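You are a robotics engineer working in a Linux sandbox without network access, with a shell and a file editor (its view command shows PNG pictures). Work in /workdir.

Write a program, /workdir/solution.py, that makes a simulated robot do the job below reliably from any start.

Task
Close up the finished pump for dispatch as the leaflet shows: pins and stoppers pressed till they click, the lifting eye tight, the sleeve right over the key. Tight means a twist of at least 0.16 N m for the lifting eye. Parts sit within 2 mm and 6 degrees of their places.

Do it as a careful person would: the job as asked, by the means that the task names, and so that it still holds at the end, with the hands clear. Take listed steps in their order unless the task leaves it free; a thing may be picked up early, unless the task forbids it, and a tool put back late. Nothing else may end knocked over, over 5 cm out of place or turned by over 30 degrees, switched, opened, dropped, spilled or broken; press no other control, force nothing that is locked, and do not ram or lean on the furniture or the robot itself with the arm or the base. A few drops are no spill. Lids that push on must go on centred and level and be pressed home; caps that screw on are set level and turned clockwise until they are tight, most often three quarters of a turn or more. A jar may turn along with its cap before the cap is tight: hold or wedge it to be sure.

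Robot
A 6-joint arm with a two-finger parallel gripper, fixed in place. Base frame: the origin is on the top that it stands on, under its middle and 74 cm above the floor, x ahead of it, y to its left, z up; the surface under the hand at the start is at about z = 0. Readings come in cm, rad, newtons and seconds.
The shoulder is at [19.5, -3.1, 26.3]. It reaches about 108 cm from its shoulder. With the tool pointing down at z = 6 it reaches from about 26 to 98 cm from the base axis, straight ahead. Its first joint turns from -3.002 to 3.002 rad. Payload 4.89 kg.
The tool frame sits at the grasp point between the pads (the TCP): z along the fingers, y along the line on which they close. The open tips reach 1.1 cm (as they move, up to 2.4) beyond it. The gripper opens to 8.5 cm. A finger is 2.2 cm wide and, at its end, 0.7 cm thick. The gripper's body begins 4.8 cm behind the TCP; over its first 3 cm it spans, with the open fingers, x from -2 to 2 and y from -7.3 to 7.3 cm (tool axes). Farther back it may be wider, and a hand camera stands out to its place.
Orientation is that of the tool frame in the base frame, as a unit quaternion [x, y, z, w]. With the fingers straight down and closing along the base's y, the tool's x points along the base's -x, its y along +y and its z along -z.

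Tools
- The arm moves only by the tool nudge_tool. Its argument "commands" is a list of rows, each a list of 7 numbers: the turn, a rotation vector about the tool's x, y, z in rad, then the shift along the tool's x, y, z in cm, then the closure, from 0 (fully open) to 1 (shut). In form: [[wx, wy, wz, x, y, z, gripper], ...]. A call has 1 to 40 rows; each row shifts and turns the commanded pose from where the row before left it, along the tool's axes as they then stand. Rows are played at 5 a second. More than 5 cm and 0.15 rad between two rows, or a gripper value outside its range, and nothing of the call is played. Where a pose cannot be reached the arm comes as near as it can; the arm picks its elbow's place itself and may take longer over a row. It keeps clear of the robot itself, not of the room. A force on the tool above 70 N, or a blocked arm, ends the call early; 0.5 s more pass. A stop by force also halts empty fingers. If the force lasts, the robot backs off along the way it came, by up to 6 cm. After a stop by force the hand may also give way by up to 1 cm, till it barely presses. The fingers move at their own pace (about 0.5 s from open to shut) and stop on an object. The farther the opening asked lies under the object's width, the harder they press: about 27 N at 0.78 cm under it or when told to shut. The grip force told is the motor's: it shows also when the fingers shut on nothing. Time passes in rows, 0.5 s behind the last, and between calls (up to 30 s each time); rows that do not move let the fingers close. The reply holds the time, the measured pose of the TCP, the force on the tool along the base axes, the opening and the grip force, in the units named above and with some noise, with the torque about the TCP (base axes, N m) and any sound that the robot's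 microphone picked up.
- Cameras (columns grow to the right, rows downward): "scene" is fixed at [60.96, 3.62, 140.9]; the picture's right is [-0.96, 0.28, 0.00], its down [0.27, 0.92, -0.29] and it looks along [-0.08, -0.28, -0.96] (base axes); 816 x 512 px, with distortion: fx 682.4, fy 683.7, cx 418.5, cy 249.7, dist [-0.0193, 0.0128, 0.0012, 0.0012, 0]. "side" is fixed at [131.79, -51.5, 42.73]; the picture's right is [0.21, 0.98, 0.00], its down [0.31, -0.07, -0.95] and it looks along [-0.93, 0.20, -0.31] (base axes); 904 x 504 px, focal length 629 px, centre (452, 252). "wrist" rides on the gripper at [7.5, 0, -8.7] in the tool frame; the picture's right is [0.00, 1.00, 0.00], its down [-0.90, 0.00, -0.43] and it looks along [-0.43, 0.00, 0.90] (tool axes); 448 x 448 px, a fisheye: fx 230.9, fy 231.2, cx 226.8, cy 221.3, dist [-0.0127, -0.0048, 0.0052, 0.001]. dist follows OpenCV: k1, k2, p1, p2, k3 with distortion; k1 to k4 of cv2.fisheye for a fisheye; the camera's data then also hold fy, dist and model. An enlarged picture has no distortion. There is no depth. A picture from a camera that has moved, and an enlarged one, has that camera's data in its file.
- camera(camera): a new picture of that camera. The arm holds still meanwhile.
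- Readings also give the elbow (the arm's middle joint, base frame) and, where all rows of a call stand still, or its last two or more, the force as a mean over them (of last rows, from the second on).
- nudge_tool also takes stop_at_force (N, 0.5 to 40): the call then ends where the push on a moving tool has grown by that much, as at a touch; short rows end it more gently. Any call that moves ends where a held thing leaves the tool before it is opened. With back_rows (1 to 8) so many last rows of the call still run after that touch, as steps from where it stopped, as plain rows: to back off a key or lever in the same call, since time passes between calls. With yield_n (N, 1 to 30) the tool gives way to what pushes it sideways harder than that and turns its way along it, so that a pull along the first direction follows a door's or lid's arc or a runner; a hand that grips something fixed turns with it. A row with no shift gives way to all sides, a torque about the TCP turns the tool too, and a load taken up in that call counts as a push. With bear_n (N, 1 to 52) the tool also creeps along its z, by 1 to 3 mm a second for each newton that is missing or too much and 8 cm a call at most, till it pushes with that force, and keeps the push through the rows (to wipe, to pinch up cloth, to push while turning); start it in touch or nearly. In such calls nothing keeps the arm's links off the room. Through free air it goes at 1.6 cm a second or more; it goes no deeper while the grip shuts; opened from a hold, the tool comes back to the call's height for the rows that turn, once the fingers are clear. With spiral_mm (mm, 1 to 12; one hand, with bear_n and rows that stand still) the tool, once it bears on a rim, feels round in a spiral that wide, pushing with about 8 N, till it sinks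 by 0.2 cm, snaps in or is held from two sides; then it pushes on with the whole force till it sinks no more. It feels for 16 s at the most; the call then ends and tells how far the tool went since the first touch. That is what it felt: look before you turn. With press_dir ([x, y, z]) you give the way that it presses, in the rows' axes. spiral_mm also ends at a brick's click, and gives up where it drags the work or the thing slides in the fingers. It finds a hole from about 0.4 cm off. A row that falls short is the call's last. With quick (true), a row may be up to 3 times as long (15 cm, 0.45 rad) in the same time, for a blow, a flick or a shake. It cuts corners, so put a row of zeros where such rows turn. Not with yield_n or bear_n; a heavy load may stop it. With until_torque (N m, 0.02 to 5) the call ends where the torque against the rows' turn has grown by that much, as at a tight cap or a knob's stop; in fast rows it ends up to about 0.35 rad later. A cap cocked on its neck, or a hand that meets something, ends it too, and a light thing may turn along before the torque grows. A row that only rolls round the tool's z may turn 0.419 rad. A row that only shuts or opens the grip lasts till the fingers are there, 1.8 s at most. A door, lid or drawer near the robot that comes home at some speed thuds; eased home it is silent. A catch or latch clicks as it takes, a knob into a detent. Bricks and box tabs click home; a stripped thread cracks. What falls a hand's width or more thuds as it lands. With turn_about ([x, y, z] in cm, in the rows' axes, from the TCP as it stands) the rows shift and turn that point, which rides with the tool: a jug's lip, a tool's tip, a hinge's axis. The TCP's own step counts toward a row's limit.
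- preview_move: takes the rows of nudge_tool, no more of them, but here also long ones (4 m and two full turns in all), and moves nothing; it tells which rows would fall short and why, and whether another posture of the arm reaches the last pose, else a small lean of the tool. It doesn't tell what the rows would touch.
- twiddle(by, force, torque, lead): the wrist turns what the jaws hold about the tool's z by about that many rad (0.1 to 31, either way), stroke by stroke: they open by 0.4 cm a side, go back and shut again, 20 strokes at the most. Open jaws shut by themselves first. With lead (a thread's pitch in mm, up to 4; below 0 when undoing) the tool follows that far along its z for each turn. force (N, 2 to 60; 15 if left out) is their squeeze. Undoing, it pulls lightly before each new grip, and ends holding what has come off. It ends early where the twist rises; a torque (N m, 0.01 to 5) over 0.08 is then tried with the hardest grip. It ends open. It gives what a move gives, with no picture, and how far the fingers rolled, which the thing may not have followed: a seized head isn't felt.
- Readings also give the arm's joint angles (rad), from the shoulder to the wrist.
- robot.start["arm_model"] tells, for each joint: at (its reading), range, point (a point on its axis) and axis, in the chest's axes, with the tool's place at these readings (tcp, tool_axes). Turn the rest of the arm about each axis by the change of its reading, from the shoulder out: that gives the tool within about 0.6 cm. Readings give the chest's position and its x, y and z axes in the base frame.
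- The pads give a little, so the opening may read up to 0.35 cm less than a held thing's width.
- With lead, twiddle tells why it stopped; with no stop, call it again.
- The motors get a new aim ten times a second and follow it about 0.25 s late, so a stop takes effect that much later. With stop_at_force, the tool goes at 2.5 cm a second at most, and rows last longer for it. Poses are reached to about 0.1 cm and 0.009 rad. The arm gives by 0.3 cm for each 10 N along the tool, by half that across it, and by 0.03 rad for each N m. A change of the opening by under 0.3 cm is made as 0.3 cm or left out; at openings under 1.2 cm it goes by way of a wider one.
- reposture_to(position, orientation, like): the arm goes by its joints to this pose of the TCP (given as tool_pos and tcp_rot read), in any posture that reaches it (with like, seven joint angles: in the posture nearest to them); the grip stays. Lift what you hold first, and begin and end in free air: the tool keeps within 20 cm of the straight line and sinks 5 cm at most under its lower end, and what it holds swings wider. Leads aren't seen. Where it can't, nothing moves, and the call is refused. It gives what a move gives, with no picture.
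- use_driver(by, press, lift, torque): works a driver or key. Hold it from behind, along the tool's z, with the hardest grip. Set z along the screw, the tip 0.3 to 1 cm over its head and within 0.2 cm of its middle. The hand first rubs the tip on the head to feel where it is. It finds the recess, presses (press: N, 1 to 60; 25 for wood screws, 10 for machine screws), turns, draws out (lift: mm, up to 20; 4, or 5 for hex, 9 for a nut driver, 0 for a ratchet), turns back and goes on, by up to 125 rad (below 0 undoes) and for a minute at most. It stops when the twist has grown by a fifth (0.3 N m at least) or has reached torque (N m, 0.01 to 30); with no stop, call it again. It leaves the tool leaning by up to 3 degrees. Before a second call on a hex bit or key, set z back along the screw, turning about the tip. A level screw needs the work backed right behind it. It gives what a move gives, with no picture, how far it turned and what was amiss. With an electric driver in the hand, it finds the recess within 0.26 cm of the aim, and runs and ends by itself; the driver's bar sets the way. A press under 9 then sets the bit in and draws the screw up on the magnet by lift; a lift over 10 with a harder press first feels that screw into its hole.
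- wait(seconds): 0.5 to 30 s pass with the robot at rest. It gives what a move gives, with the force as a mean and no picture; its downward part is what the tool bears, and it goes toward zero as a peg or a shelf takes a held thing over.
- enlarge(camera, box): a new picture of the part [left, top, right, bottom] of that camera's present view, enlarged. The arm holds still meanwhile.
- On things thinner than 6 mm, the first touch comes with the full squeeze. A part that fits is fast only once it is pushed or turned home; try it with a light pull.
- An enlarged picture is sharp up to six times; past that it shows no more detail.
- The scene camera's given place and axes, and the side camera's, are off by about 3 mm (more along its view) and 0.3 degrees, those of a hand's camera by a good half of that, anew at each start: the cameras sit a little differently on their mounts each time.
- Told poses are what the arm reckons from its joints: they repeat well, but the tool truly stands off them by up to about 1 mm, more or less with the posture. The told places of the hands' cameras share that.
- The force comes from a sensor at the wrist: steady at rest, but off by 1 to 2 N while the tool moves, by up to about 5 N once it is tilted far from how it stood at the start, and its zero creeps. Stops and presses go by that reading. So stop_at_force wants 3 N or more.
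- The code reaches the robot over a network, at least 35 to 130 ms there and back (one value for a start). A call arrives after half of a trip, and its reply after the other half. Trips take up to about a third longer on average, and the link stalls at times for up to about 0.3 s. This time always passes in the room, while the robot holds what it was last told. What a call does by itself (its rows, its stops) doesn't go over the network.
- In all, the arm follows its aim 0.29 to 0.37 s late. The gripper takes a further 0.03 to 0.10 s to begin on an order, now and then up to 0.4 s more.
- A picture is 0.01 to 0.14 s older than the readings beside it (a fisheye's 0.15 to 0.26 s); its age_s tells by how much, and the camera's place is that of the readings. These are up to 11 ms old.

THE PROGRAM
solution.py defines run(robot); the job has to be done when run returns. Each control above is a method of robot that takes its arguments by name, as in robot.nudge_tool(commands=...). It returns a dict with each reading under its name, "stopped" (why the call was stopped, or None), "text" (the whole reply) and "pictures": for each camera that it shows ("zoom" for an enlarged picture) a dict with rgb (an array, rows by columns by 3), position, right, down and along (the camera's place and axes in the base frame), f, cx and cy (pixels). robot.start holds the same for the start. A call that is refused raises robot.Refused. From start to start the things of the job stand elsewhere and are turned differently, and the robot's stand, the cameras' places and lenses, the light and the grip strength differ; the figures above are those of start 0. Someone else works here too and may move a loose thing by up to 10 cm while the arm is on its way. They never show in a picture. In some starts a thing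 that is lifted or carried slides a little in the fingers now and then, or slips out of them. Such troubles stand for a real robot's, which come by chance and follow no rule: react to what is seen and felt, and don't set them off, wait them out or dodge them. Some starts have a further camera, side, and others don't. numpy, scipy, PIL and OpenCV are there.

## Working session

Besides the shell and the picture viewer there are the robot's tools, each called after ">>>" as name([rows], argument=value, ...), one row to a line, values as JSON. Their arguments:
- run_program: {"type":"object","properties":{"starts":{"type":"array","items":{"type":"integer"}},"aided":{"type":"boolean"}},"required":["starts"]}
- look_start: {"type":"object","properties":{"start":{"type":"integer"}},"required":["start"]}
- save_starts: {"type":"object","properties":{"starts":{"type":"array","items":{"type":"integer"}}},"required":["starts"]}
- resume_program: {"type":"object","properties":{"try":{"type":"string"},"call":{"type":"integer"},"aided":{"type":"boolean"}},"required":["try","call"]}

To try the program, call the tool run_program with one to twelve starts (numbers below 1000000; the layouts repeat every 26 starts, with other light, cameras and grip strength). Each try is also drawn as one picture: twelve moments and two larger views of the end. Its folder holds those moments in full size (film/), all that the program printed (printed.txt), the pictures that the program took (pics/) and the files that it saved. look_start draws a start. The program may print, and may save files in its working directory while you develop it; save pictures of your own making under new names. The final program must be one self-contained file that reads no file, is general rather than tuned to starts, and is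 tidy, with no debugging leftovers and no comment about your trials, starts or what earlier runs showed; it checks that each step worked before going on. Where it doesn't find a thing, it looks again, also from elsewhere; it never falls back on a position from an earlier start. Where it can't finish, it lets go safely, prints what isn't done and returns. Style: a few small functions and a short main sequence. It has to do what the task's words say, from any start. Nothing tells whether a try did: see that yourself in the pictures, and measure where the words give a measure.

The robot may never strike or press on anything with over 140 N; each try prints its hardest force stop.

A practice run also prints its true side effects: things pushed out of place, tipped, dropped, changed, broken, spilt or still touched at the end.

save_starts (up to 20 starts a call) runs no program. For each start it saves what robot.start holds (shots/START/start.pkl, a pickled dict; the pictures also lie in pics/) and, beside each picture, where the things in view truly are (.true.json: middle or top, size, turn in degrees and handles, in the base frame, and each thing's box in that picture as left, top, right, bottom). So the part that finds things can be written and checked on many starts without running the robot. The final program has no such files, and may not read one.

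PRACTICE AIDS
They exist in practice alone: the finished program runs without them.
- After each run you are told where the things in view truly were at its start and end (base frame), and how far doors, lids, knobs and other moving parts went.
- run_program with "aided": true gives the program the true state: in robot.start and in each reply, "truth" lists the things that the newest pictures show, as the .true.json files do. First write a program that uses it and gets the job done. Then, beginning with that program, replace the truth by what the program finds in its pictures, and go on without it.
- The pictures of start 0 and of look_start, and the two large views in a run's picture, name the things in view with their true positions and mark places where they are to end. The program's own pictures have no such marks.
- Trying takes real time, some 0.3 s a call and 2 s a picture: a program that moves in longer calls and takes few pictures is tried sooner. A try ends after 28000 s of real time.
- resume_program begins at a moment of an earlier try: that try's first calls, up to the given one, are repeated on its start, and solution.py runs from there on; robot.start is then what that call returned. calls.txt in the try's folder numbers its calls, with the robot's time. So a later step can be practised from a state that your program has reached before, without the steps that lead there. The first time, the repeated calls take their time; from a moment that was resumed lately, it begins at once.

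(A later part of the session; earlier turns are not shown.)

```bash
cd /workdir && cat src/c_vision.py src/d_body.py
```

```text
# ---------------------------------------------------------------- fitting outlines to pictures

def blurred(numbers, blur):
    real, imag = (cv2.GaussianBlur(np.float32(p), (0, 0), blur) for p in (numbers.real, numbers.imag))
    return real + 1j * imag


class Picture:
    """An undistorted picture and its camera's pose (x to the right, y down, z ahead)."""

    def __init__(self, shot, camera_pose, screens=()):
        self.pose, self.eye = camera_pose, camera_pose[:3, 3]
        self.focal, self.middle = shot['f'], np.array([shot['cx'], shot['cy']])
        self.rgb = shot['rgb'].astype(np.float32)
        self.size = np.array(self.rgb.shape[1::-1])
        self.screens = list(screens)                  # parts of the robot that hide things
        self.fields = {}

    def project(self, points):
        local = (points - self.eye) @ self.pose[:3, :3]
        return self.middle + self.focal * local[..., :2] / local[..., 2:].clip(1e-3)

    def shows(self, points, border=3):
        pixels = self.project(points)
        return ((pixels > border) & (pixels < self.size - border)).all(-1)

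    def place_of(self, pixels, height):
        """The points at this height that these pixels show."""
        rays = np.c_[(pixels - self.middle) / self.focal, np.ones(len(pixels))] @ self.pose[:3, :3].T
        return self.eye + rays * (height - self.eye[2]) / rays[:, 2:].clip(None, -1e-3)

    def pixels_per_cm(self, place):
        return self.focal / max((place - self.eye) @ self.pose[:3, 2], 1)

    def hidden(self, points, things):
        """Which points lie behind the things or behind the robot's own parts."""
        steps = np.r_[0.1 * 1.45 ** np.arange(8), np.arange(2, 24, 0.7)]
        rays = points[:, None] + unit(self.eye - points)[:, None] * steps[:, None]
        return distances([*things, *self.screens], rays, 0).min(1) < -0.02

    def edge_field(self, blur):
        """For each pixel the edge's direction as a doubled angle, near length 1 where it is clear."""
        blur = 0.8 * 1.2 ** max(0, round(math.log(blur / 0.8, 1.2)))
        if blur not in self.fields:
            smooth = cv2.GaussianBlur(np.log(self.rgb + 20), (0, 0), blur)
            slope = cv2.Sobel(smooth, -1, 1, 0) + 1j * cv2.Sobel(smooth, -1, 0, 1)
            doubled = blurred((slope ** 2).sum(2), 0.6 * blur) * (blur / 8) ** 2
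            faint = max(0.012 ** 2, 4 * np.median(abs(doubled[::4, ::4])))
            self.fields[blur] = np.pad((doubled / (abs(doubled) + faint))[1:-1, 1:-1], 1)
        return self.fields[blur]


def outline(things, picture, screens=(), most=1000):
    """The visible bits of the things' outlines, each as two points close together."""
    bits = []
    for thing in things:
        marks = thing.shape.marks[::1 + len(thing.shape.marks) // most]
        points, along = apply(thing.pose, marks[:, :3]), marks[:, 3:6] @ thing.pose[:3, :3].T
        points += marks[:, 6:] * unit(np.cross(along, picture.eye - points))
        bits.append(np.stack([points - 0.01 * along, points + 0.01 * along], 1))
    bits = np.concatenate(bits)
    return bits[~picture.hidden(bits.mean(1), [*things, *screens])]


def normals_of(pixel_pairs):
    """Each bit's normal in the picture, and how much it counts, foreshortened as it is."""
    along = pixel_pairs[:, 1] - pixel_pairs[:, 0]
    lengths = norm(along, axis=1)
    return unit(along[:, ::-1] * (-1, 1)), lengths / lengths.max(initial=1e-9)


def agreement(bits, picture, edges, offsets=np.zeros((1, 3))):
    """How well the outline, moved by each offset, follows the edges, taking its weakest direction."""
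    normals, weights = normals_of(picture.project(bits))
    pixels = picture.project(bits[:, 0] + offsets[:, None]).clip(0, picture.size - 1).astype(int)
    follows = (edges[pixels[..., 1], pixels[..., 0]] * (normals @ (1, -1j)) ** 2).real
    shares = weights[:, None] * (0.05 + (normals @ spins(12)[:6, :2, 0].T) ** 2)
    return (follows @ shares / (shares.sum(0) + 1)).min(1)


def search(guesses, picture, offsets, blur, screens=()):
    """Of these alike things, each moved by any of the offsets, the one that fits best."""
    edges, best = picture.edge_field(blur * picture.pixels_per_cm(guesses[0].centre)), (-1, guesses[0])
    for guess in guesses:
        scores = agreement(outline([guess], picture, screens, 200), picture, edges, offsets)
        if scores.max() > best[0]:
            best = scores.max(), guess.at(pose(offsets[scores.argmax()]) @ guess.pose)
    return best[1]


def nearest_edges(smooth, pixel_pairs, reach):
    """For each bit of outline the clearest edge within reach pixels: place, normal and weight."""
    middles, (normals, weights) = pixel_pairs.mean(1), normals_of(pixel_pairs)
    steps = np.arange(-reach - 1, reach + 1.01, 0.5)
    path = (middles[:, None] + steps[:, None] * normals[:, None] - 0.5).astype(np.float32)
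    colours = cv2.remap(smooth, path, None, cv2.INTER_LINEAR, borderMode=cv2.BORDER_REPLICATE)
    slope = norm(colours[:, 2:] - colours[:, :-2], axis=2)
    left, here, right, steps = slope[:, :-2], slope[:, 1:-1], slope[:, 2:], steps[2:-2]
    peaks = (here >= left) * (here >= right) * here
    best = np.arange(len(peaks)), (peaks * np.exp(-0.7 * (steps / reach) ** 2)).argmax(1)
    between = (left - right)[best] / (2 * (left - 2 * here + right)[best] - 1e-6)
    offsets = steps[best[1]] + 0.5 * between.clip(-1, 1)
    return middles + offsets[:, None] * normals, normals, weights * ((peaks[best] - 2) / 8).clip(0, 1)


def align(things, pictures, pivot, slack, reach, screens=()):
    """Fits the things, as one body, to the pictures, from up to reach away.

    slack holds the likely errors: shift and turn in the pivot's axes, then perhaps shift and
    turn of the camera on its mount.  Returns the things' motion and the camera's.
    """
    slack = np.r_[slack, np.zeros(12 - len(slack))]
    basis = np.diag(slack)[slack > 0]
    views = [(p, outline(things, p, screens)) for p in pictures]
    views = [(p, bits[p.shows(bits[:, 0])], cv2.GaussianBlur(p.rgb, (0, 0), 0.8)) for p, bits in views]
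    views = [view for view in views if len(view[1]) > 5]

    def motions(amounts):
        x = amounts @ basis
        return pivot @ pose(x[:3], x[3:6]) @ inv(pivot), pose(x[6:9], x[9:])

    def drawn(amounts):
        body, mount = motions(amounts)
        return [p.project(apply(p.pose @ inv(p.pose @ mount) @ body, bits)) for p, bits, _ in views]

    amounts = np.zeros(len(basis))
    first = reach * pictures[0].pixels_per_cm(pivot[:3, 3])
    for pixels in np.geomspace(max(first, 2), 2, 6) if views else ():
        found = [nearest_edges(view[2], pairs, pixels) for view, pairs in zip(views, drawn(amounts))]
        places, normals, weights = map(np.concatenate, zip(*found))
        weights *= min(1, 12 * len(views) / (weights.sum() + 1e-9))        # their errors go together
        trials = amounts + np.vstack([0 * amounts, 0.01 * np.eye(len(basis))])
        misses = np.array([((np.concatenate(drawn(t)).mean(1) - places) * normals).sum(1) for t in trials])
        slopes, change = (misses[1:] - misses[0]) / 0.01, 0 * amounts
        for sharpness in range(2, 10):
            left = (misses[0] + change @ slopes) / max(0.7, pixels / sharpness)
            weighted = slopes * weights / (1 + left ** 2) ** 2
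            change = -np.linalg.solve(weighted @ slopes.T + np.eye(len(basis)),
                                      weighted @ misses[0] + amounts)
        amounts = amounts + change
    return motions(amounts)


def match(thing, picture, screens=()):
    """How surely the picture shows the thing just where it is taken to be: 0 to 1."""
    blur = 0.4 * thing.shape.grain * picture.pixels_per_cm(thing.centre)
    bits = outline([thing], picture, screens)
    seen = min(1, 1.6 * len(bits) / (len(outline([thing], picture)) + 1))
    return seen * agreement(bits, picture, picture.edge_field(blur))[0]


def refined(thing, picture, pivot, slack, reach, screens=()):
    """The thing, aligned with the picture: (match, thing)."""
    thing = thing.at(align([thing], [picture], pivot, slack, reach, screens)[0] @ thing.pose)
    return match(thing, picture, screens), thing


def surest(sightings):
    return max(sightings, key=lambda sighting: sighting[0])


def best_of(guesses, picture, reach, screens=()):
    """The best of these guesses, slid and turned on its support to fit the picture: (match, thing)."""
    fits, grain = [], guesses[0].shape.grain
    for blur in (grain, 0.4 * grain):
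        thing = search(guesses, picture, grid(reach, 2 * blur), blur, screens)
        slack = [3 * grain, 3 * grain, 0.01, 0, 0, 0.15]
        fits.append(refined(thing, picture, pose(thing.centre), slack, 3 * blur, screens))
        guesses, reach = [fits[0][1]], 4 * grain
        if fits[0][0] < 0.15:
            break
    return surest(fits)


# ---------------------------------------------------------------- where to try an outline

def tinted(hue, spread):
    """A cue for this hue (0 is red, blue a quarter turn on), against the bench's grey."""
    def cue(picture, scale):
        logs = np.log(cv2.blur(picture.rgb, (3, 3)) + 10)
        red, green, blue = np.moveaxis(logs - np.percentile(logs[::4, ::4], 70, axis=(0, 1)), 2, 0)
        tint = red - green + 1j * (blue - green)
        return (abs(tint) > 0.3) & (abs(np.angle(tint * np.exp(-1j * hue))) < spread)
    return cue


def speck(sign, contrast, level):
    """A cue for what is narrow, and lighter (sign 1) or darker (-1) than the bench round it."""
    def cue(picture, scale):
        logs = np.log(cv2.GaussianBlur(picture.rgb[..., 0], (0, 0), 0.1 * scale) + 10)
        logs = sign * (logs - np.percentile(logs[::4, ::4], 60))
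        disc = cv2.getStructuringElement(cv2.MORPH_ELLIPSE, (int(1.2 * scale) * 2 + 1,) * 2)
        return (cv2.morphologyEx(logs, cv2.MORPH_TOPHAT, disc) > contrast) & (logs > level)
    return cue


RED, ORANGE, YELLOW, BLUE = tinted(0, 0.35), tinted(-0.72, 0.3), tinted(-1.4, 0.35), tinted(2, 0.5)
PALE, DARK = speck(1, 0.08, -0.2), speck(-1, 0.25, 0.2)


def detailed(picture, scale):
    """A cue for where edges of several directions lie close together."""
    edges = picture.edge_field(1)
    return 2 * (cv2.GaussianBlur(abs(edges), (0, 0), 4) - abs(blurred(edges, 4)))


def spots(picture, shape, cue, height):
    """Places where the cue suggests a thing of this shape's size, the likeliest first."""
    scale = picture.pixels_per_cm(picture.place_of(picture.size[None] / 2, height)[0])
    shrink = max(1, shape.radius * scale / 10)
    signs = cv2.resize(np.float32(cue(picture, scale)), None, fx=1 / shrink, fy=1 / shrink,
                       interpolation=cv2.INTER_AREA)
    signs, pixels = cv2.GaussianBlur(signs, (0, 0), 4), []
    while signs.max() > 0.2:
        pixels.append(cv2.minMaxLoc(signs)[3])
        cv2.circle(signs, pixels[-1], 9, 0, -1)
    return picture.place_of((np.reshape(pixels, (-1, 2)) + 0.5) * shrink, height)


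# ---------------------------------------------------------------- the robot's body

SHOULDER = np.array([6.0, 0.0, 26.3])
UPPER_ARM, FOREARM, SIDESTEP, WRIST, HAND = 42.5, 39.2, 13.4, 10.0, 24.2
JOINT_RANGE = np.array([[-2.9, -1.6, 0.16, -1.1, 0.35, -3.0], [2.9, 1.9, 2.8, 4.7, 2.79, 3.0]])
BRUSH = 0.35                      # how far a finger may nudge a neighbour aside, if it must
HAND_CAMERA = frame(Y, unit(np.array([-0.43, 0, 0.903])), (7.5, 0, -8.7))
STAND = Thing('stand', Shape(1, plain=[Block(13.75, 17, 0, 6.5, 10, pose((0.75, -4.5, 0))),
                                       rod(11, 0, 10), rod(2.5, 10, 120, at=pose((-10, -16.5, 0)))]),
              pose())


def links(angles):
    """For rows of joint angles: tool poses, the arm's left, and its elbow, knuckle and wrist."""
    q = angles.T[:, :, None]
    out = np.cos(q[0]) * X + np.sin(q[0]) * Y
    left = np.cross(Z, out)

    def lean(angle):
        return np.sin(angle) * out + np.cos(angle) * Z

    elbow = SHOULDER + UPPER_ARM * lean(q[1])
    knuckle = elbow + FOREARM * lean(q[1] + q[2])
    pitch = q[1] + q[2] - q[3]
    ahead = lean(pitch + PI / 2)
    wrist = knuckle + SIDESTEP * left + WRIST * ahead
    z = np.cos(q[4]) * left - np.sin(q[4]) * lean(pitch)
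    x = -np.cos(q[5]) * ahead - np.sin(q[5]) * np.cross(z, ahead)
    tool = np.tile(np.eye(4), (len(z), 1, 1))
    tool[:, :3] = np.stack([x, np.cross(z, x), z, wrist + HAND * z], 2)
    return tool, left, elbow, knuckle, wrist


@np.errstate(invalid='ignore')
def joints(tool):
    """Joint angles for tool poses, in the posture with the elbow up; NaN where out of reach."""
    tool = np.reshape(tool, (-1, 4, 4))
    x, z = tool[:, :3, 0], tool[:, :3, 2]
    wrist = tool[:, :3, 3] - HAND * z - SHOULDER
    base = np.arctan2(wrist[:, 1], wrist[:, 0]) - np.arcsin(SIDESTEP / norm(wrist[:, :2], axis=1))
    out = np.outer(np.cos(base), X) + np.outer(np.sin(base), Y)
    pitch = np.arctan2(-(z * out).sum(1), -z[:, 2])
    ahead = np.cos(pitch)[:, None] * out - np.outer(np.sin(pitch), Z)
    knuckle = wrist - WRIST * ahead
    far, high = (knuckle * out).sum(1), knuckle[:, 2]
    elbow = np.arccos((far ** 2 + high ** 2 - UPPER_ARM ** 2 - FOREARM ** 2) / (2 * UPPER_ARM * FOREARM))
    shoulder = np.arctan2(far, high) - np.angle(UPPER_ARM + FOREARM * np.exp(1j * elbow))
    sway = np.arccos((z * np.cross(Z, out)).sum(1))
    roll = np.arctan2(-(x * np.cross(z, ahead)).sum(1), -(x * ahead).sum(1))
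    return np.column_stack([base, shoulder, elbow, shoulder + elbow - pitch, sway, roll])


def tip_reach(opening):
    """How far the fingertips reach beyond the tool point."""
    return 1.1 + 5.71 * (math.sqrt(1 - (opening / 11.42 - 0.1028) ** 2) - 0.7668)


def hand_balls(opening, held=None):
    """Balls (x, y, z, radius) that cover the hand, and what it holds, in the tool's frame."""
    tip, shut, inner = tip_reach(max(opening - 1, 0)), 1 - opening / 8.5, opening / 2
    knuckle = np.array([6.2 - 0.7 * shut ** 2, 2.35 * shut - 8.75])
    finger = [(x * (0.8 if y > 1 else 1.1), inner + y, tip - back, 0) for x in (-1, -0.33, 0.33, 1)
              for y, back in ((0, 0), (0.7, 0), (1.35, 0.4), (0, 1), (0.6, 0.8), (1.35, 1.3), (0, 2), (1.35, 2.3))]
    finger += [(x, *yz, 1.0) for x in (-0.6, 0.6)
               for yz in np.linspace((inner + 2.5, tip - 5.1), knuckle, 4)]
    finger += [(x, *yz, 0.9) for x in (-1.2, 1.2)
               for yz in np.linspace((inner + 0.8, tip - 4.4), (1.5, -7.7), 3)]
    finger += [(0, 2, -6.8, 2.2), (-4.2, 0.5, -8.6, 1.9), (-4.2, 0.5, -11, 1.9)]
    body = [(8.2, 0, -9.5, 2.4), (5.5, 0, -11, 2), *((0, 0, -back, 4.4) for back in range(11, 29, 3))]
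    load = [(*point, 0.2) for point in apply(held.pose, held.shape.skin)] if held else []
    return np.array([*finger, *(np.array(finger) * (1, -1, 1, 1)), *body, *load])


def fingers(tool, opening):
    """The two fingers as a thing that hides what is behind it."""
    tip = tip_reach(opening)
    blocks = [Block(half_x, thick, 0, tip - 6, tip - back, pose(side * (opening / 2 + thick) * Y))
              for half_x, thick, back in ((1.2, 0.7, -0.05), (2, 1.6, 3.5)) for side in (-1, 1)]
    return Thing('fingers', Shape(1, plain=blocks), tool)


def rod_distances(points, start, end):
    """From points (pose, ball, 3) to one line for each pose."""
    way, offsets = (end - start)[:, None], points - np.reshape(start, (-1, 1, 3))
    share = ((offsets * way).sum(2) / (way ** 2).sum(2)).clip(0, 1)
    return norm(offsets - share[..., None] * way, axis=2)


def gaps(angles, hand, things):
    """For each row of joint angles, each ball's gap to the things, to the bench and to the arm."""
    tool, left, elbow, knuckle, wrist = links(angles)
    bend, side = knuckle + SIDESTEP * left, 13.8 * left
    outer = np.concatenate([np.linspace(knuckle - left, bend + left, 5, axis=1),
                            np.linspace(bend, wrist, 3, axis=1)[:, 1:]], 1)
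    inner = np.concatenate([np.linspace(elbow, knuckle, 9, axis=1)[:, :-1],
                            np.linspace(elbow, SHOULDER + 0 * side, 7, axis=1)[:, :-2] + side[:, None]], 1)
    balls = np.concatenate([apply(tool, hand[:, :3]), outer, inner], 1)
    radii = np.r_[hand[:, 3], [5] * 7, [6] * 13]
    bulky = np.flatnonzero(radii[:-13] > 0.5)
    to_arm = [rod_distances(balls[:, bulky], start, end) - radius for start, end, radius in (
        (SHOULDER - 16 * Z, SHOULDER + 0 * side, 9), (SHOULDER, SHOULDER + 1.09 * side, 9),
        (SHOULDER + side, elbow + side, 7.5))]
    to_forearm = rod_distances(balls[:, bulky], elbow, knuckle) - 6 + 99 * (bulky >= len(hand))
    return (distances(things, balls, 8) - radii, balls[..., 2] - radii,
            np.min([*to_arm, to_forearm], 0) - radii[bulky])


def crowding(tools, hand, things):
    """For each tool pose, how awkward it is for the arm; infinite where it can't be taken."""
    angles = joints(tools)
    spare = np.minimum(angles - JOINT_RANGE[0], JOINT_RANGE[1] - angles)
    fit = np.flatnonzero((spare > 0).all(1))
    cost = np.full(len(angles), np.inf)
    if len(fit):
        to_things, to_bench, to_arm = gaps(angles[fit], hand, things)
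        bulk = np.r_[hand[:, 3].clip(0, 1), np.ones(to_things.shape[1] - len(hand))]
        clear = (to_things > -BRUSH * (bulk == 0)).all(1) & (to_bench.min(1) > 0) & (to_arm.min(1) > 0)
        cost[fit] = np.where(clear, 0, np.inf) + (
            np.exp(-to_things.clip(0) / 0.35) @ bulk ** 0.5 + np.exp(-to_bench.clip(0) / 0.35) @ bulk
            + 20 * (0.08 - to_things.min(1)).clip(0)
            + 3 * np.exp(-to_arm.min(1).clip(0) / 1.5) + np.exp(-spare[fit] / 0.12).sum(1))
    return cost.reshape(np.shape(tools)[:-2])


# ---------------------------------------------------------------- paths

def raised(tool, up, back=0.0):
    return pose(up * Z) @ tool @ pose(-back * Z)


def sweep(start, end):
    """Joint angles from start to end, about a row of commands apart."""
    tools = links(np.linspace(start, end, 9))[0]
    steps = [max(norm(b[:3, 3] - a[:3, 3]) / 4.4, norm(turn_between(a, b)) / 0.135)
             for a, b in zip(tools, tools[1:])]
    return np.linspace(start, end, math.ceil(8 * max(steps)) + 2)


def stopovers(start, goal):
    """Joint angles through which a path may lead: above and behind its ends, and high up."""
    ends = joints([start, goal])
    between = links(np.linspace(*ends, 5))[0]
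    tools = [raised(tool, up, back) for tool in (start, goal)
             for up, back in ((4, 0), (0, 6), (9, 0), (9, 9), (16, 0), (0, 16), (28, 0))]
    tools += [raised(tool, up) for tool in between[1:4] for up in (7, 14, 24)]
    aloft = [(q[0], shoulder, 1.65 - shoulder, 1.65, PI / 2, q[5])
             for q in np.linspace(*ends, 3) for shoulder in (0.0, 0.3)]
    angles = np.vstack([joints(tools), aloft])
    return np.vstack([ends, angles[((angles > JOINT_RANGE[0]) & (angles < JOINT_RANGE[1])).all(1)]])


def route(start, goal, hand, things):
    """Tool poses that lead from start to goal clear of everything."""
    nodes = stopovers(start, goal)
    if np.isnan(nodes).any():
        raise Setback('a place is out of reach')
    spare = np.column_stack([gap.min(1) for gap in gaps(nodes, hand, things)])
    needed = np.minimum((2, 5, 2), spare[:2].min(0) - 0.15)
    nodes = nodes[(spare > needed).all(1)]
    lengths = 0.1 + norm((nodes[:, None] - nodes) * (1.3, 1.5, 1, 0.6, 0.6, 0.3), axis=2)
    checked = set()
    while True:
        before, order = shortest_path(lengths, indices=0, return_predecessors=True)[1], [1]
        if before[1] < 0:
            raise Setback('there is no clear way')
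        while order[0]:
            order.insert(0, before[order[0]])
        legs = list(zip(order, order[1:]))
        if checked.issuperset(legs):
            return [tool for a, b in legs for tool in links(sweep(nodes[a], nodes[b]))[0]]
        for a, b in set(legs) - checked:
            angles = np.linspace(nodes[a], nodes[b], 2 * len(sweep(nodes[a], nodes[b])))
            if all(gap.min() > least for gap, least in zip(gaps(angles, hand, things), needed)):
                checked.add((a, b))
            else:
                lengths[a, b] = lengths[b, a] = 0
```

```bash
cd /workdir && cat src/e_arm.py src/f_parts.py
```

```text
# ---------------------------------------------------------------- working the robot

GIVE = 0.03                       # how far the arm gives for each newton


class Arm:
    """The robot's controls, with its last readings and the corrections for its cameras."""

    def __init__(self, robot):
        self.robot, self.closure, self.held = robot, 0.0, None      # held: a thing in the tool's frame
        self.mount_error, self.scene_error, self.clicks = pose(), pose(), 0
        self.note(robot.start)
        self.aim = self.pose                                        # the commanded pose

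    def note(self, reply):
        self.pose = pose(reply['tool_pos'], Rotation.from_quat(reply['tcp_rot']).as_rotvec())
        self.force = np.array(reply.get('mean force', reply['ft_force']))
        self.torque, self.opening = np.array(reply['torque']), reply['gripper_width']
        self.stopped, self.text = reply.get('stopped'), reply.get('text', '')
        self.clicks += 'snap' in self.text or 'click' in self.text

    def send(self, rows, **options):
        commands = [[*map(float, row), self.closure] for row in rows]
        self.note(self.robot.nudge_tool(commands=commands, **options))

    def play(self, tools, step=4.6, **options):
        """Goes through these poses; returns whether it got through them all."""
        rows, here = [], frame(self.aim[:3, 0], self.aim[:3, 2], self.pose[:3, 3])
        for tool in tools:
            turn, shift = turn_between(here, tool), tool[:3, 3] - here[:3, 3]
            count = max(1, math.ceil(max(norm(turn) / 0.145, norm(shift) / step)))
            rows += [[*turn / count, *shift @ (here @ pose(turn=turn * i / count))[:3, :3] / count]
                     for i in range(count)]
            self.aim = here = tool
        for first in range(0, len(rows), 39):
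            self.send([*rows[first:first + 39], np.zeros(6)], **options)
            if self.stopped or 'out of reach' in self.text:
                self.aim = self.pose
                return False
        return True

    def move(self, *tools):
        if not self.play(tools):
            raise Setback(f'the arm was stopped: {self.stopped or "out of reach"}')

    def settle(self, tool):
        """Goes to this pose, and corrects once if it is missed."""
        self.move(tool)
        if norm(tool[:3, 3] - self.pose[:3, 3]) > 0.04:
            self.move(tool)

    def travel(self, goal, things):
        self.move(*route(self.pose, goal, hand_balls(self.opening, self.held), things))

    def feel(self, goal, force, step=0.1):
        """Goes straight on until the push has grown by force; returns how far it is from the goal."""
        way = unit(goal[:3, 3] - self.pose[:3, 3])
        self.play([goal], step, stop_at_force=force)
        return (goal[:3, 3] - self.pose[:3, 3]) @ way

    def feel_round(self, way, force):
        """Bears on a rim in this direction and feels round for the hole."""
        self.send(np.zeros((3, 6)), bear_n=force, spiral_mm=4, press_dir=[*map(float, way @ self.pose[:3, :3])])
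        note('spiral', self.text[-300:])  #DEV
        self.aim = self.pose

    def grip(self, opening):
        self.closure = float(np.clip(1 - opening / 8.5, 0, 1))
        self.send([np.zeros(6)])

    def enlarge(self, camera, middle, half_height):
        size = np.array(self.robot.start['pictures'][camera]['rgb'].shape[1::-1])
        half = size / 2 * np.clip(2 * half_height / size[1], 1 / 6, 1)
        middle = np.clip(middle, half, size - half)
        box = [*map(float, middle - half), *map(float, middle + half)]
        shot = self.robot.enlarge(camera=camera, box=box)['pictures']['zoom']
        return shot, frame(shot['right'], shot['along'], shot['position'])

    def scene_picture(self, place=np.zeros(3), reach=1000):
        """A picture from the scene camera of what lies within reach of place."""
        lens = self.robot.start['pictures']['scene']
        whole = Picture(lens, self.scene_error @ frame(lens['right'], lens['along'], lens['position']))
        shot, told = self.enlarge('scene', whole.project(place), reach * whole.pixels_per_cm(place))
        return Picture(shot, self.scene_error @ told)

    def hand_picture(self, place, reach):
        """A picture from the hand's camera of what lies within reach of place."""
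        lens = self.robot.start['pictures']['wrist']
        way = apply(inv(self.pose @ HAND_CAMERA), place[None])[0]
        middle = (lens['cx'], lens['cy']) + lens['f'] * unit(way[:2]) * math.acos(unit(way)[2])
        shot, told = self.enlarge('wrist', middle, lens['f'] * min(0.8, math.atan(reach / norm(way))))
        return Picture(shot, told @ self.mount_error, [fingers(self.pose, self.opening)])


# ---------------------------------------------------------------- how the parts lie and are handled

@dataclass(eq=False)
class Hold:
    """A way to take a part: the point between the pads and the lines along which they may close."""
    height: float                 # of that point, on the part's z
    axes: list
    width: float
    bite: float                   # how far the pads reach down past that point
    soft: bool = False
    firm: bool = True             # false if it only serves to bring the part within better reach

    @property
    def wide(self):
        return self.width + (0.5 if self.soft else 0.9)

    @property
    def shut(self):
        return 0.7 * self.width if self.soft else self.width - 0.8

    @property
    def gripped(self):
        """The opening while the part is held."""
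        return self.shut if self.soft else self.width


@dataclass
class Kind:
    cue: callable                 # what gives it away in a picture
    sure: float                   # the least match that counts as a sighting
    rests: list                   # turns in which it can lie on the bench
    fold: int = 1                 # how often it looks the same in a turn about its z
    holds: list = ()
    perches: list = ()            # (holder, place) where it may stand ready
    entry: float = 0.0            # how deep it goes into its seat
    caught: float = 0.0           # within this distance from home it has passed the seat's rim
    rim: float = 0.0              # how high the seat's surroundings stand
    short: tuple = (0, 0)         # how far from home it may be let go: least, most
    push: float = 0.0             # the force with which the fingers set it in


ROUND = 24
UPRIGHT, LYING, UPTURNED = 0 * Y, PI / 2 * Y, PI * Y
ALL_ROUND = list(spins(ROUND)[:, :3, 1])


def slanted(axes, degrees):
    """These axes, raised and lowered toward the part's z."""
    angle = math.radians(degrees)
    return [math.cos(angle) * axis + side * math.sin(angle) * Z for axis in axes for side in (-1, 1)]


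def seal_kind(width, perch):
    return Kind(DARK, 0.7, [UPRIGHT], ROUND, [Hold(0.25, ALL_ROUND, width, 0.55, soft=True)],
                [('rest', (perch, 0, 1.4))], entry=0.5, rim=0.5, short=(0.5, 1.15))


COVER = Kind(RED, 0.65, [UPRIGHT], 2, [Hold(1.4, ALL_ROUND, 2, 0.65)], entry=0.8, caught=0.3, push=8)
KINDS = {
    'rest': Kind(BLUE, 0.5, [UPRIGHT]),
    'rack': Kind(BLUE, 0.5, [UPRIGHT]),
    'large cover': COVER,
    'small cover': COVER,
    'sleeve': Kind(ORANGE, 0.55, [LYING], 8,
                   [Hold(3.15, ALL_ROUND[::3], 5, 1), Hold(3.15, [Z, -Z], 6.3, 0.5, firm=False)],
                   entry=5.9, caught=0.5, push=8),
    'stopper': Kind(YELLOW, 0.55, [UPRIGHT, LYING, UPTURNED], ROUND, [Hold(0.8, ALL_ROUND, 1.96, 0.55)],
                    entry=0.8, caught=0.62, short=(0, 0.45), push=10),
    'eye': Kind(PALE, 0.42, [math.radians(102) * Y], 2,
                [Hold(3.3, [X, -X], 0.88, 1), Hold(2.2, [Y, -Y], 3.8, 0.6),
                 Hold(2.2, slanted([Y, -Y], 25), 3.8, 0.6, firm=False),
                 Hold(1.4, [Z, -Z, *slanted([Y, -Y], 70)], 5.3, 0.6, firm=False)],
                [('rack', (5.7, 0, 2.2))], entry=1.3, caught=1.15, short=(0.8, 1)),
    'pin': Kind(PALE, 0.42, [LYING], ROUND,
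                [Hold(0.65, ALL_ROUND, 1.4, 0.5), Hold(0.6, slanted(ALL_ROUND, 22), 1.6, 0.5, firm=False),
                 Hold(-0.2, [Z, -Z, *slanted(ALL_ROUND, 70)], 2.85, 0.5, firm=False)],
                [('rack', (*hole, 2.1)) for hole in RACK_HOLES], entry=1.6, caught=0.95, short=(0, 0.8), push=10),
    'large seal': seal_kind(4.8, -5.2),
    'small seal': seal_kind(3.4, 1.2),
    'key': Kind(DARK, 0.55, [UPRIGHT, PI / 2 * X], 2, [Hold(0.7, [Y, -Y], 1, 0.2), Hold(0.7, [X, -X], 4, 0.3)],
                [('rest', (6.2, 0, 1.4))], entry=0.45, caught=0.2, rim=0.4, short=(0, 0.1), push=10),
}


def resting(name, turn):
    """The pose of a part that lies on the bench, turned so, with its middle over the origin."""
    shape, turned = SHAPES[name], pose(turn=turn)
    middle = apply(turned, shape.centre[None])[0]
    return pose((-middle[0], -middle[1], -apply(turned, shape.corners)[:, 2].min())) @ turned


@dataclass(eq=False)
class Seat:
    """Where a part belongs, in the pump's frame, and in how many turns about z it fits there."""
    name: str
    pose: np.ndarray
    fold: int


SEATS = [
    Seat('large seal', pose((LARGE_PORT, 0, TOP - 0.5)), ROUND),
    Seat('small seal', pose((SMALL_PORT, 0, TOP - 0.5)), ROUND),
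    Seat('large cover', pose((LARGE_PORT, 0, TOP)), 2),
    Seat('small cover', pose((SMALL_PORT, 0, TOP)), 2),
    *(Seat('pin', pose((*hole, TOP + 0.5)), ROUND) for hole in PIN_HOLES),
    *(Seat('stopper', pose((*hole, TOP - 0.1)), ROUND) for hole in STOPPER_HOLES),
    Seat('eye', pose((BOSS, 0, TOP)), ROUND),
    Seat('key', pose((KEYWAY, 0, 7.25)), 2),
    Seat('sleeve', pose((-9.95, 0, 6.2), -PI / 2 * Y), 8),
]
```

```bash
cd /workdir && cat src/g_plan.py src/h_find.py
```

```text
# ---------------------------------------------------------------- choosing grasps

TILTS = np.radians([0, 15, -15, 30, -30, 38, -38, 45, -45, 53, -53, 60, -60])
LEVEL = 0.22                      # how far from level the fingers may close
LOOKOUT = 2.0                     # how far before its seat a part is looked at


@dataclass
class Plan:
    """How to take a part, and the pose to bring it to."""
    hold: Hold
    grip: np.ndarray              # the tool in the part's frame
    goal: np.ndarray
    cost: float
    seated: bool                  # false if the part is only laid down for a better grasp


def grasps(part, holds):
    """Every (hold, tool pose) that closes level on the part, with the pads just deep enough."""
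    for hold, tilt in itertools.product(holds, TILTS):
        point = apply(part.pose, hold.height * Z[None])[0]
        sin, cos = math.sin(abs(tilt)), math.cos(tilt)
        behind = hold.bite * sin / cos
        before = min(hold.bite * cos / max(sin, 1e-6), 2.2 / cos - behind)
        axes = np.array(hold.axes) @ part.pose[:3, :3].T
        for axis in axes:
            if abs(axis[2]) < min(LEVEL, abs(axes[:, 2]).min() + 0.05):
                across = unit(axis * (1, 1, 0))
                ahead = math.copysign(1, tilt) * np.cross(across, Z)
                z = sin * ahead - cos * Z
                tip = point - hold.bite * Z - (before - behind) / 2 * ahead + 1.1 * (cos * ahead + sin * Z)
                yield hold, frame(np.cross(across, z), z, tip - tip_reach(hold.width) * z)


def hover(tool):
    return raised(tool, 3, 4)


def pad_corners(tool, width):
    return apply(tool, np.array([(x, 0, tip_reach(width)) for x in (-1.1, 1.1)]))


def shortfall(name, hold, grip):
    """How far from home the part stands when the pads come down to its seat's rim."""
    kind = KINDS[name]
    return max(kind.short[0], kind.rim + 0.1 - pad_corners(grip, hold.gripped)[:, 2].min())


def sight_cost(tools, place, things):
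    """A cost for each tool pose whose camera can't see the place."""
    eyes = (tools @ HAND_CAMERA)[:, None, :3, 3]
    rays = place + unit(eyes - place) * np.arange(3, 20, 0.8)[:, None]
    return 3.0 * (distances(things, rays, 1).min(1) < 0.9)


def visit_cost(tools, hold, place, things, more=()):
    """The cost of coming to each tool pose with the fingers open, and of leaving it."""
    hand = hand_balls(hold.wide)
    cost = crowding(tools, hand, things) + 0.8 * np.arccos(-tools[:, 2, 2].clip(-1, 1)) ** 2
    for station in (hover(tools), raised(tools, 1, 1.3), raised(tools, 3), *more):
        open_ = np.isfinite(cost)
        cost[open_] += 0.2 * crowding(station[open_], hand, things)
    return cost + sight_cost(hover(tools), place, things)


def ranked_grasps(part, holds, things, shunned):
    """The grasps that can be taken as (cost, hold, grip), the cheapest first."""
    ranked = []
    for hold, group in itertools.groupby(grasps(part, holds), lambda grasp: grasp[0]):
        tools = np.array([tool for _, tool in group])
        costs = visit_cost(tools, hold, part.centre, things)
        if hold.soft:
            costs += 3 * crowding(tools, hand_balls(hold.shut), things)
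        for bad in shunned:
            costs += 6 * np.exp(-norm(tools - bad, axis=(1, 2)) / 0.7)
        ranked += [(cost, hold, inv(part.pose) @ tool) for cost, tool in zip(costs, tools) if cost < np.inf]
    return sorted(ranked, key=lambda grasp: grasp[0])


def best_way_in(name, hold, grip, goals, things):
    """Of the part's alike poses in its seat, the cheapest for this grip: (cost, pose)."""
    kind, short = KINDS[name], shortfall(name, hold, grip)
    if short > kind.short[1] + 1e-6:
        return np.inf, None
    ends, midway, before = (goals @ pose(out * Z) @ grip
                            for out in (short, kind.entry / 2 + 1, kind.entry + LOOKOUT))
    costs = visit_cost(ends, hold, goals[0, :3, 3], things, [midway, before]) + 0.5 * short
    return costs.min(), goals[costs.argmin()]


def direct_plan(part, goals, things, shunned=()):
    """The cheapest way to carry the part straight into its seat, if there is one."""
    best, holds = None, [hold for hold in KINDS[part.name].holds if hold.firm]
    for cost, hold, grip in ranked_grasps(part, holds, things, shunned)[:40]:
        if best and cost >= best.cost - 0.3:
            break
        more, goal = best_way_in(part.name, hold, grip, goals, things)
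        if cost + more < (best.cost if best else np.inf):
            best = Plan(hold, grip, goal, cost + more, True)
    return best


def ways_down(name, hold, grip, spots, things):
    """Poses in which a held part can be laid on the bench, as (cost, pose), the cheapest first."""
    kind = KINDS[name]
    lies = [resting(name, turn) @ spin for turn in kind.rests for spin in spins(kind.fold if turn.any() else 1)]
    lies = [lie for lie in lies if abs((lie @ grip)[2, 1]) < LEVEL and (lie @ grip)[2, 2] < -0.45]
    ways = []
    for spot, lie in itertools.product(spots, lies):
        drop = max(0, 0.1 - pad_corners(lie @ grip, hold.gripped)[:, 2].min())
        if drop < 0.7:
            goals = pose(spot) @ spins(12) @ lie
            ways += zip(visit_cost(raised(goals @ grip, drop), hold, spot + Z, things) + 2 * drop, goals)
    return sorted((way for way in ways if way[0] < np.inf), key=lambda way: way[0])


def detour_plan(part, goals, things, spots, shunned=()):
    """A way to lay the part down elsewhere, so that it can be carried to its seat from there."""
    plans = []
    for cost, hold, grip in ranked_grasps(part, KINDS[part.name].holds, things, shunned)[:12]:
        for more, lie in ways_down(part.name, hold, grip, spots, things)[:20:2]:
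            onward = direct_plan(part.at(lie), goals, things)
            plans += [Plan(hold, grip, lie, 3 + cost + more + onward.cost, False)] if onward else []
        if plans:
            return min(plans, key=lambda plan: plan.cost)
    return None


# ---------------------------------------------------------------- finding things

WANTED = ['rest', 'rack', *(seat.name for seat in SEATS)]
WORK_AREA = 55                    # how far from the pump things are looked for


@dataclass
class Bench:
    """What is known to stand on the bench."""
    pump: Thing
    fixed: list = field(default_factory=list)
    loose: list = field(default_factory=list)
    fitted: list = field(default_factory=list)        # parts in their seats, in the pump's frame
    ground: list = field(default_factory=list)        # places where the bench has borne something

    def assembly(self):
        return [self.pump, *(part.at(self.pump.pose @ part.pose) for part in self.fitted)]

    def things(self, but=None):
        return [STAND, *self.assembly(), *self.fixed, *(t for t in self.loose if t is not but)]

    def lacks(self, name):
        return sum(thing.name == name for thing in self.loose + self.fitted) < WANTED.count(name)

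    def is_free(self, place):
        parts = [thing for thing in self.loose if KINDS[thing.name].holds]
        return all(norm(part.centre - place) > min(2.5, 0.7 * part.shape.radius) for part in parts)


def bearing(place):
    return math.atan2(place[1] - SHOULDER[1], place[0] - SHOULDER[0])


def stand_by(arm, angle, things):
    """Takes the hand high up, toward this bearing."""
    arm.travel(links(np.array([[np.clip(angle, -1.8, 1.8), 0, 1.5, 1.5, PI / 2, 0]]))[0][0], things)


def find_pump(arm):
    shape, ahead = SHAPES['pump'], bearing(arm.pose[:3, 3])
    for swing in (0, 1, -1):
        if swing:
            stand_by(arm, ahead + swing, [STAND])
        picture = arm.scene_picture()
        for spot in spots(picture, shape, detailed, TOP)[:25]:
            guesses = [Thing('pump', shape, pose(spot * (1, 1, 0)) @ spin) for spin in spins(90)]
            score, pump = best_of(guesses, picture, 9)
            if score > 0.45:
                return pump
    raise Setback('the pump is not in sight')


def viewpoints(place, back, things, tilts=(0, 0.4, -0.4, 0.8)):
    """Tool poses that point at the place from so far back, and the cost of each."""
    tools = np.array([pose(place) @ spins(12) @ pose(turn=(PI + tilt) * Y) @ pose(-back * Z) for tilt in tilts])
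    tools = tools.reshape(-1, 4, 4)
    costs = crowding(tools, hand_balls(8.5), things) + crowding(raised(tools, -3), hand_balls(8.5), things)
    return tools, costs + sight_cost(tools, place, things) + 2 + 2 * tools[:, 2, 2]


def calibrate(arm, bench):
    """Looks at the pump from several sides, which tells its pose and how both cameras sit."""
    pictures, taken, rough = [], [], bench.pump
    for x, back, tilts in ((2, 20, [0]), (SMALL_PORT, 9, [0]), (LARGE_PORT, 9, [0]), (SMALL_PORT, 10, [0.5, -0.5]),
                           (LARGE_PORT, 10, [0.5, -0.5]), (BOSS, 8, [0])):
        place = apply(rough.pose, np.array([(x, 0, TOP)]))[0]
        tools, costs = viewpoints(place, back, bench.things(), tilts)
        for old in taken:
            costs += 2 * np.exp(-norm(tools[:, :3, :3] - old[:3, :3], axis=(1, 2)) ** 2)
        if costs.min() < np.inf:
            taken.append(tools[costs.argmin()])
            arm.travel(taken[-1], bench.things())
            pictures.append(arm.hand_picture(place, 0.45 * back + 4))
    score, pump = best_of([rough], pictures[0], 2.5)
    if score < 0.35:
        raise Setback('the pump is not where the scene camera shows it')
    slack = [0.5, 0.5, 0.05, 0.001, 0.001, 0.02, 0.2, 0.2, 0.2, 0.005, 0.005, 0.005]
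    motion, arm.mount_error = align([pump], pictures, pump.pose @ pose(TOP * Z), slack, 0.7)
    bench.pump = pump.at(motion @ pump.pose)
    arm.scene_error = bench.pump.pose @ inv(rough.pose)


def find_leaflet(pump, picture):
    """The leaflet, which stands alongside the pump: (match, thing)."""
    guesses = [Thing('leaflet', SHAPES['leaflet'], pump.pose @ side @ pose((x, y, 0), turn * Z))
               for side in spins(2) for x in (-12, -4, 4, 12) for y in (18, 26, 34, 42)
               for turn in np.linspace(-0.48, 0.48, 17)]
    return best_of(guesses, picture, 5.5)


def find_bins(bench, picture):
    """Boxes round the tall blue things."""
    ticks = np.arange(-90, 90)
    cells = np.stack(np.meshgrid(ticks, ticks, [0]), -1)[:, :, 0]
    ground = apply(bench.pump.pose, cells)
    blue = cv2.morphologyEx(BLUE(picture, 1).astype(np.uint8), cv2.MORPH_CLOSE, np.ones((7, 7)))
    tall = np.min([cv2.remap(blue, picture.project(ground + z * Z).astype(np.float32), None,
                             cv2.INTER_NEAREST, borderMode=cv2.BORDER_REPLICATE) for z in (1, 12)], 0)
    tall *= picture.shows(ground + Z) & (distances([bench.pump, *bench.loose], ground + Z, 4) > 3)
    for x, y, wide, deep, area in cv2.connectedComponentsWithStats(tall)[2][1:]:
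        if area > 50:
            shape = Shape(1, plain=[Block(wide / 2 + 1, deep / 2 + 1, 1, 0, 14)])
            yield Thing('bin', shape, bench.pump.pose @ pose(cells[y, x] + (wide / 2, deep / 2, 0)))


def turned_about(thing):
    """The thing, turned on the spot in each way that looks different."""
    fold = KINDS[thing.name].fold if abs(thing.pose[2, 2]) > 0.99 else 1
    count = 2 * math.ceil(thing.shape.radius / thing.shape.grain)
    ways = spins(count)[:1 if fold == ROUND else count // fold]
    return [thing.at(pose(thing.centre) @ way @ pose(-thing.centre) @ thing.pose) for way in ways]


def sightings(name, picture, bench):
    """Where things of this name seem to be, as (match, thing): on their holders, then on the bench."""
    kind, shape, known = KINDS[name], SHAPES[name], bench.things()
    perched = [Thing(name, shape, holder.pose @ pose(place))
               for holder in bench.loose for holder_name, place in kind.perches if holder.name == holder_name]
    yield [best_of(turned_about(thing), picture, 0.4, known) for thing in perched]
    places = spots(picture, shape, kind.cue, 1)
    places = places[~picture.hidden(places * (1, 1, 0.2), known)]
    yield [best_of([guess for turn in kind.rests for guess in turned_about(
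        Thing(name, shape, pose(place * (1, 1, 0)) @ resting(name, turn)))], picture, 0.7 * shape.radius, known)
        for place in places if norm(place - bench.pump.centre) < WORK_AREA and bench.is_free(place)]


def confirm(rough, picture, bench):
    """Adds the thing to the bench if this closer picture bears it out, either way round."""
    known, guesses = bench.things(), turned_about(rough)
    thing = best_of(guesses, picture, 0.6, known)[1]
    flipped = thing.at(pose(thing.centre, PI * Z) @ pose(-thing.centre) @ thing.pose)
    score, thing = surest(best_of([way], picture, 0, known) for way in (thing, flipped))
    note('confirm', thing.name, score, thing.centre, thing=thing)  #DEV
    if score > KINDS[thing.name].sure:
        bench.loose.append(thing)
        bench.ground.append(thing.centre[:2])


def views(arm, bench):
    """Ever more views of the bench as (camera, place, reach): the scene camera's, then the hand's."""
    places = apply(bench.pump.pose, np.array(sorted(grid(WORK_AREA, 24), key=lambda p: abs(p) @ (1, 3, 0))))
    for side in (1.3, -1.3):
        stand_by(arm, bearing(bench.pump.centre) + side, bench.things())
        yield arm.scene_picture, places[0], 1000
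        yield from [(arm.scene_picture, thing.centre, thing.shape.radius + 1)
                    for thing in bench.loose if not KINDS[thing.name].holds]
        yield from [(arm.scene_picture, place, 20) for place in places]
    for place in places:
        tools, costs = viewpoints(place, 26, bench.things())
        if costs.min() < np.inf:
            arm.travel(tools[costs.argmin()], bench.things())
            yield arm.hand_picture, place, 17


def survey(arm, bench):
    """Finds the holders, and all the parts that aren't fitted yet, afresh."""
    bench.loose = []
    for camera, place, reach in views(arm, bench):
        picture = camera(place, reach)
        for name in KINDS:
            sharp = SHAPES[name].grain * picture.pixels_per_cm(place) > 0.6
            batches = sightings(name, picture, bench)
            while sharp and bench.lacks(name) and (batch := next(batches, None)) is not None:
                for score, rough in sorted(batch, key=lambda sighting: -sighting[0]):
                    if score > 0.75 * KINDS[name].sure and bench.lacks(name) and bench.is_free(rough.centre):
                        confirm(rough, camera(rough.centre, rough.shape.radius + 1), bench)
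        if not any(map(bench.lacks, KINDS)):
            return


def take_stock(arm):
    """Learns where everything stands."""
    bench = Bench(find_pump(arm))
    sighted = []
    for side in (1.3, -1.3):
        stand_by(arm, bearing(bench.pump.centre) + side, bench.things())
        picture = arm.scene_picture()
        sighted.append((*find_leaflet(bench.pump, picture), picture))
        if sighted[-1][0] > 0.4:
            break
    score, leaflet, picture = surest(sighted)
    note('leaflet', score, leaflet.pose[:3, 3], thing=leaflet)  #DEV
    bench.fixed = [leaflet]
    calibrate(arm, bench)
    leaflet.pose = arm.scene_error @ leaflet.pose
    note('pump', bench.pump.pose[:3, 3], arm.mount_error[:3, 3], pump=bench.pump, mount=arm.mount_error, scene=arm.scene_error)  #DEV
    survey(arm, bench)
    bench.fixed += find_bins(bench, picture)
    return bench
```

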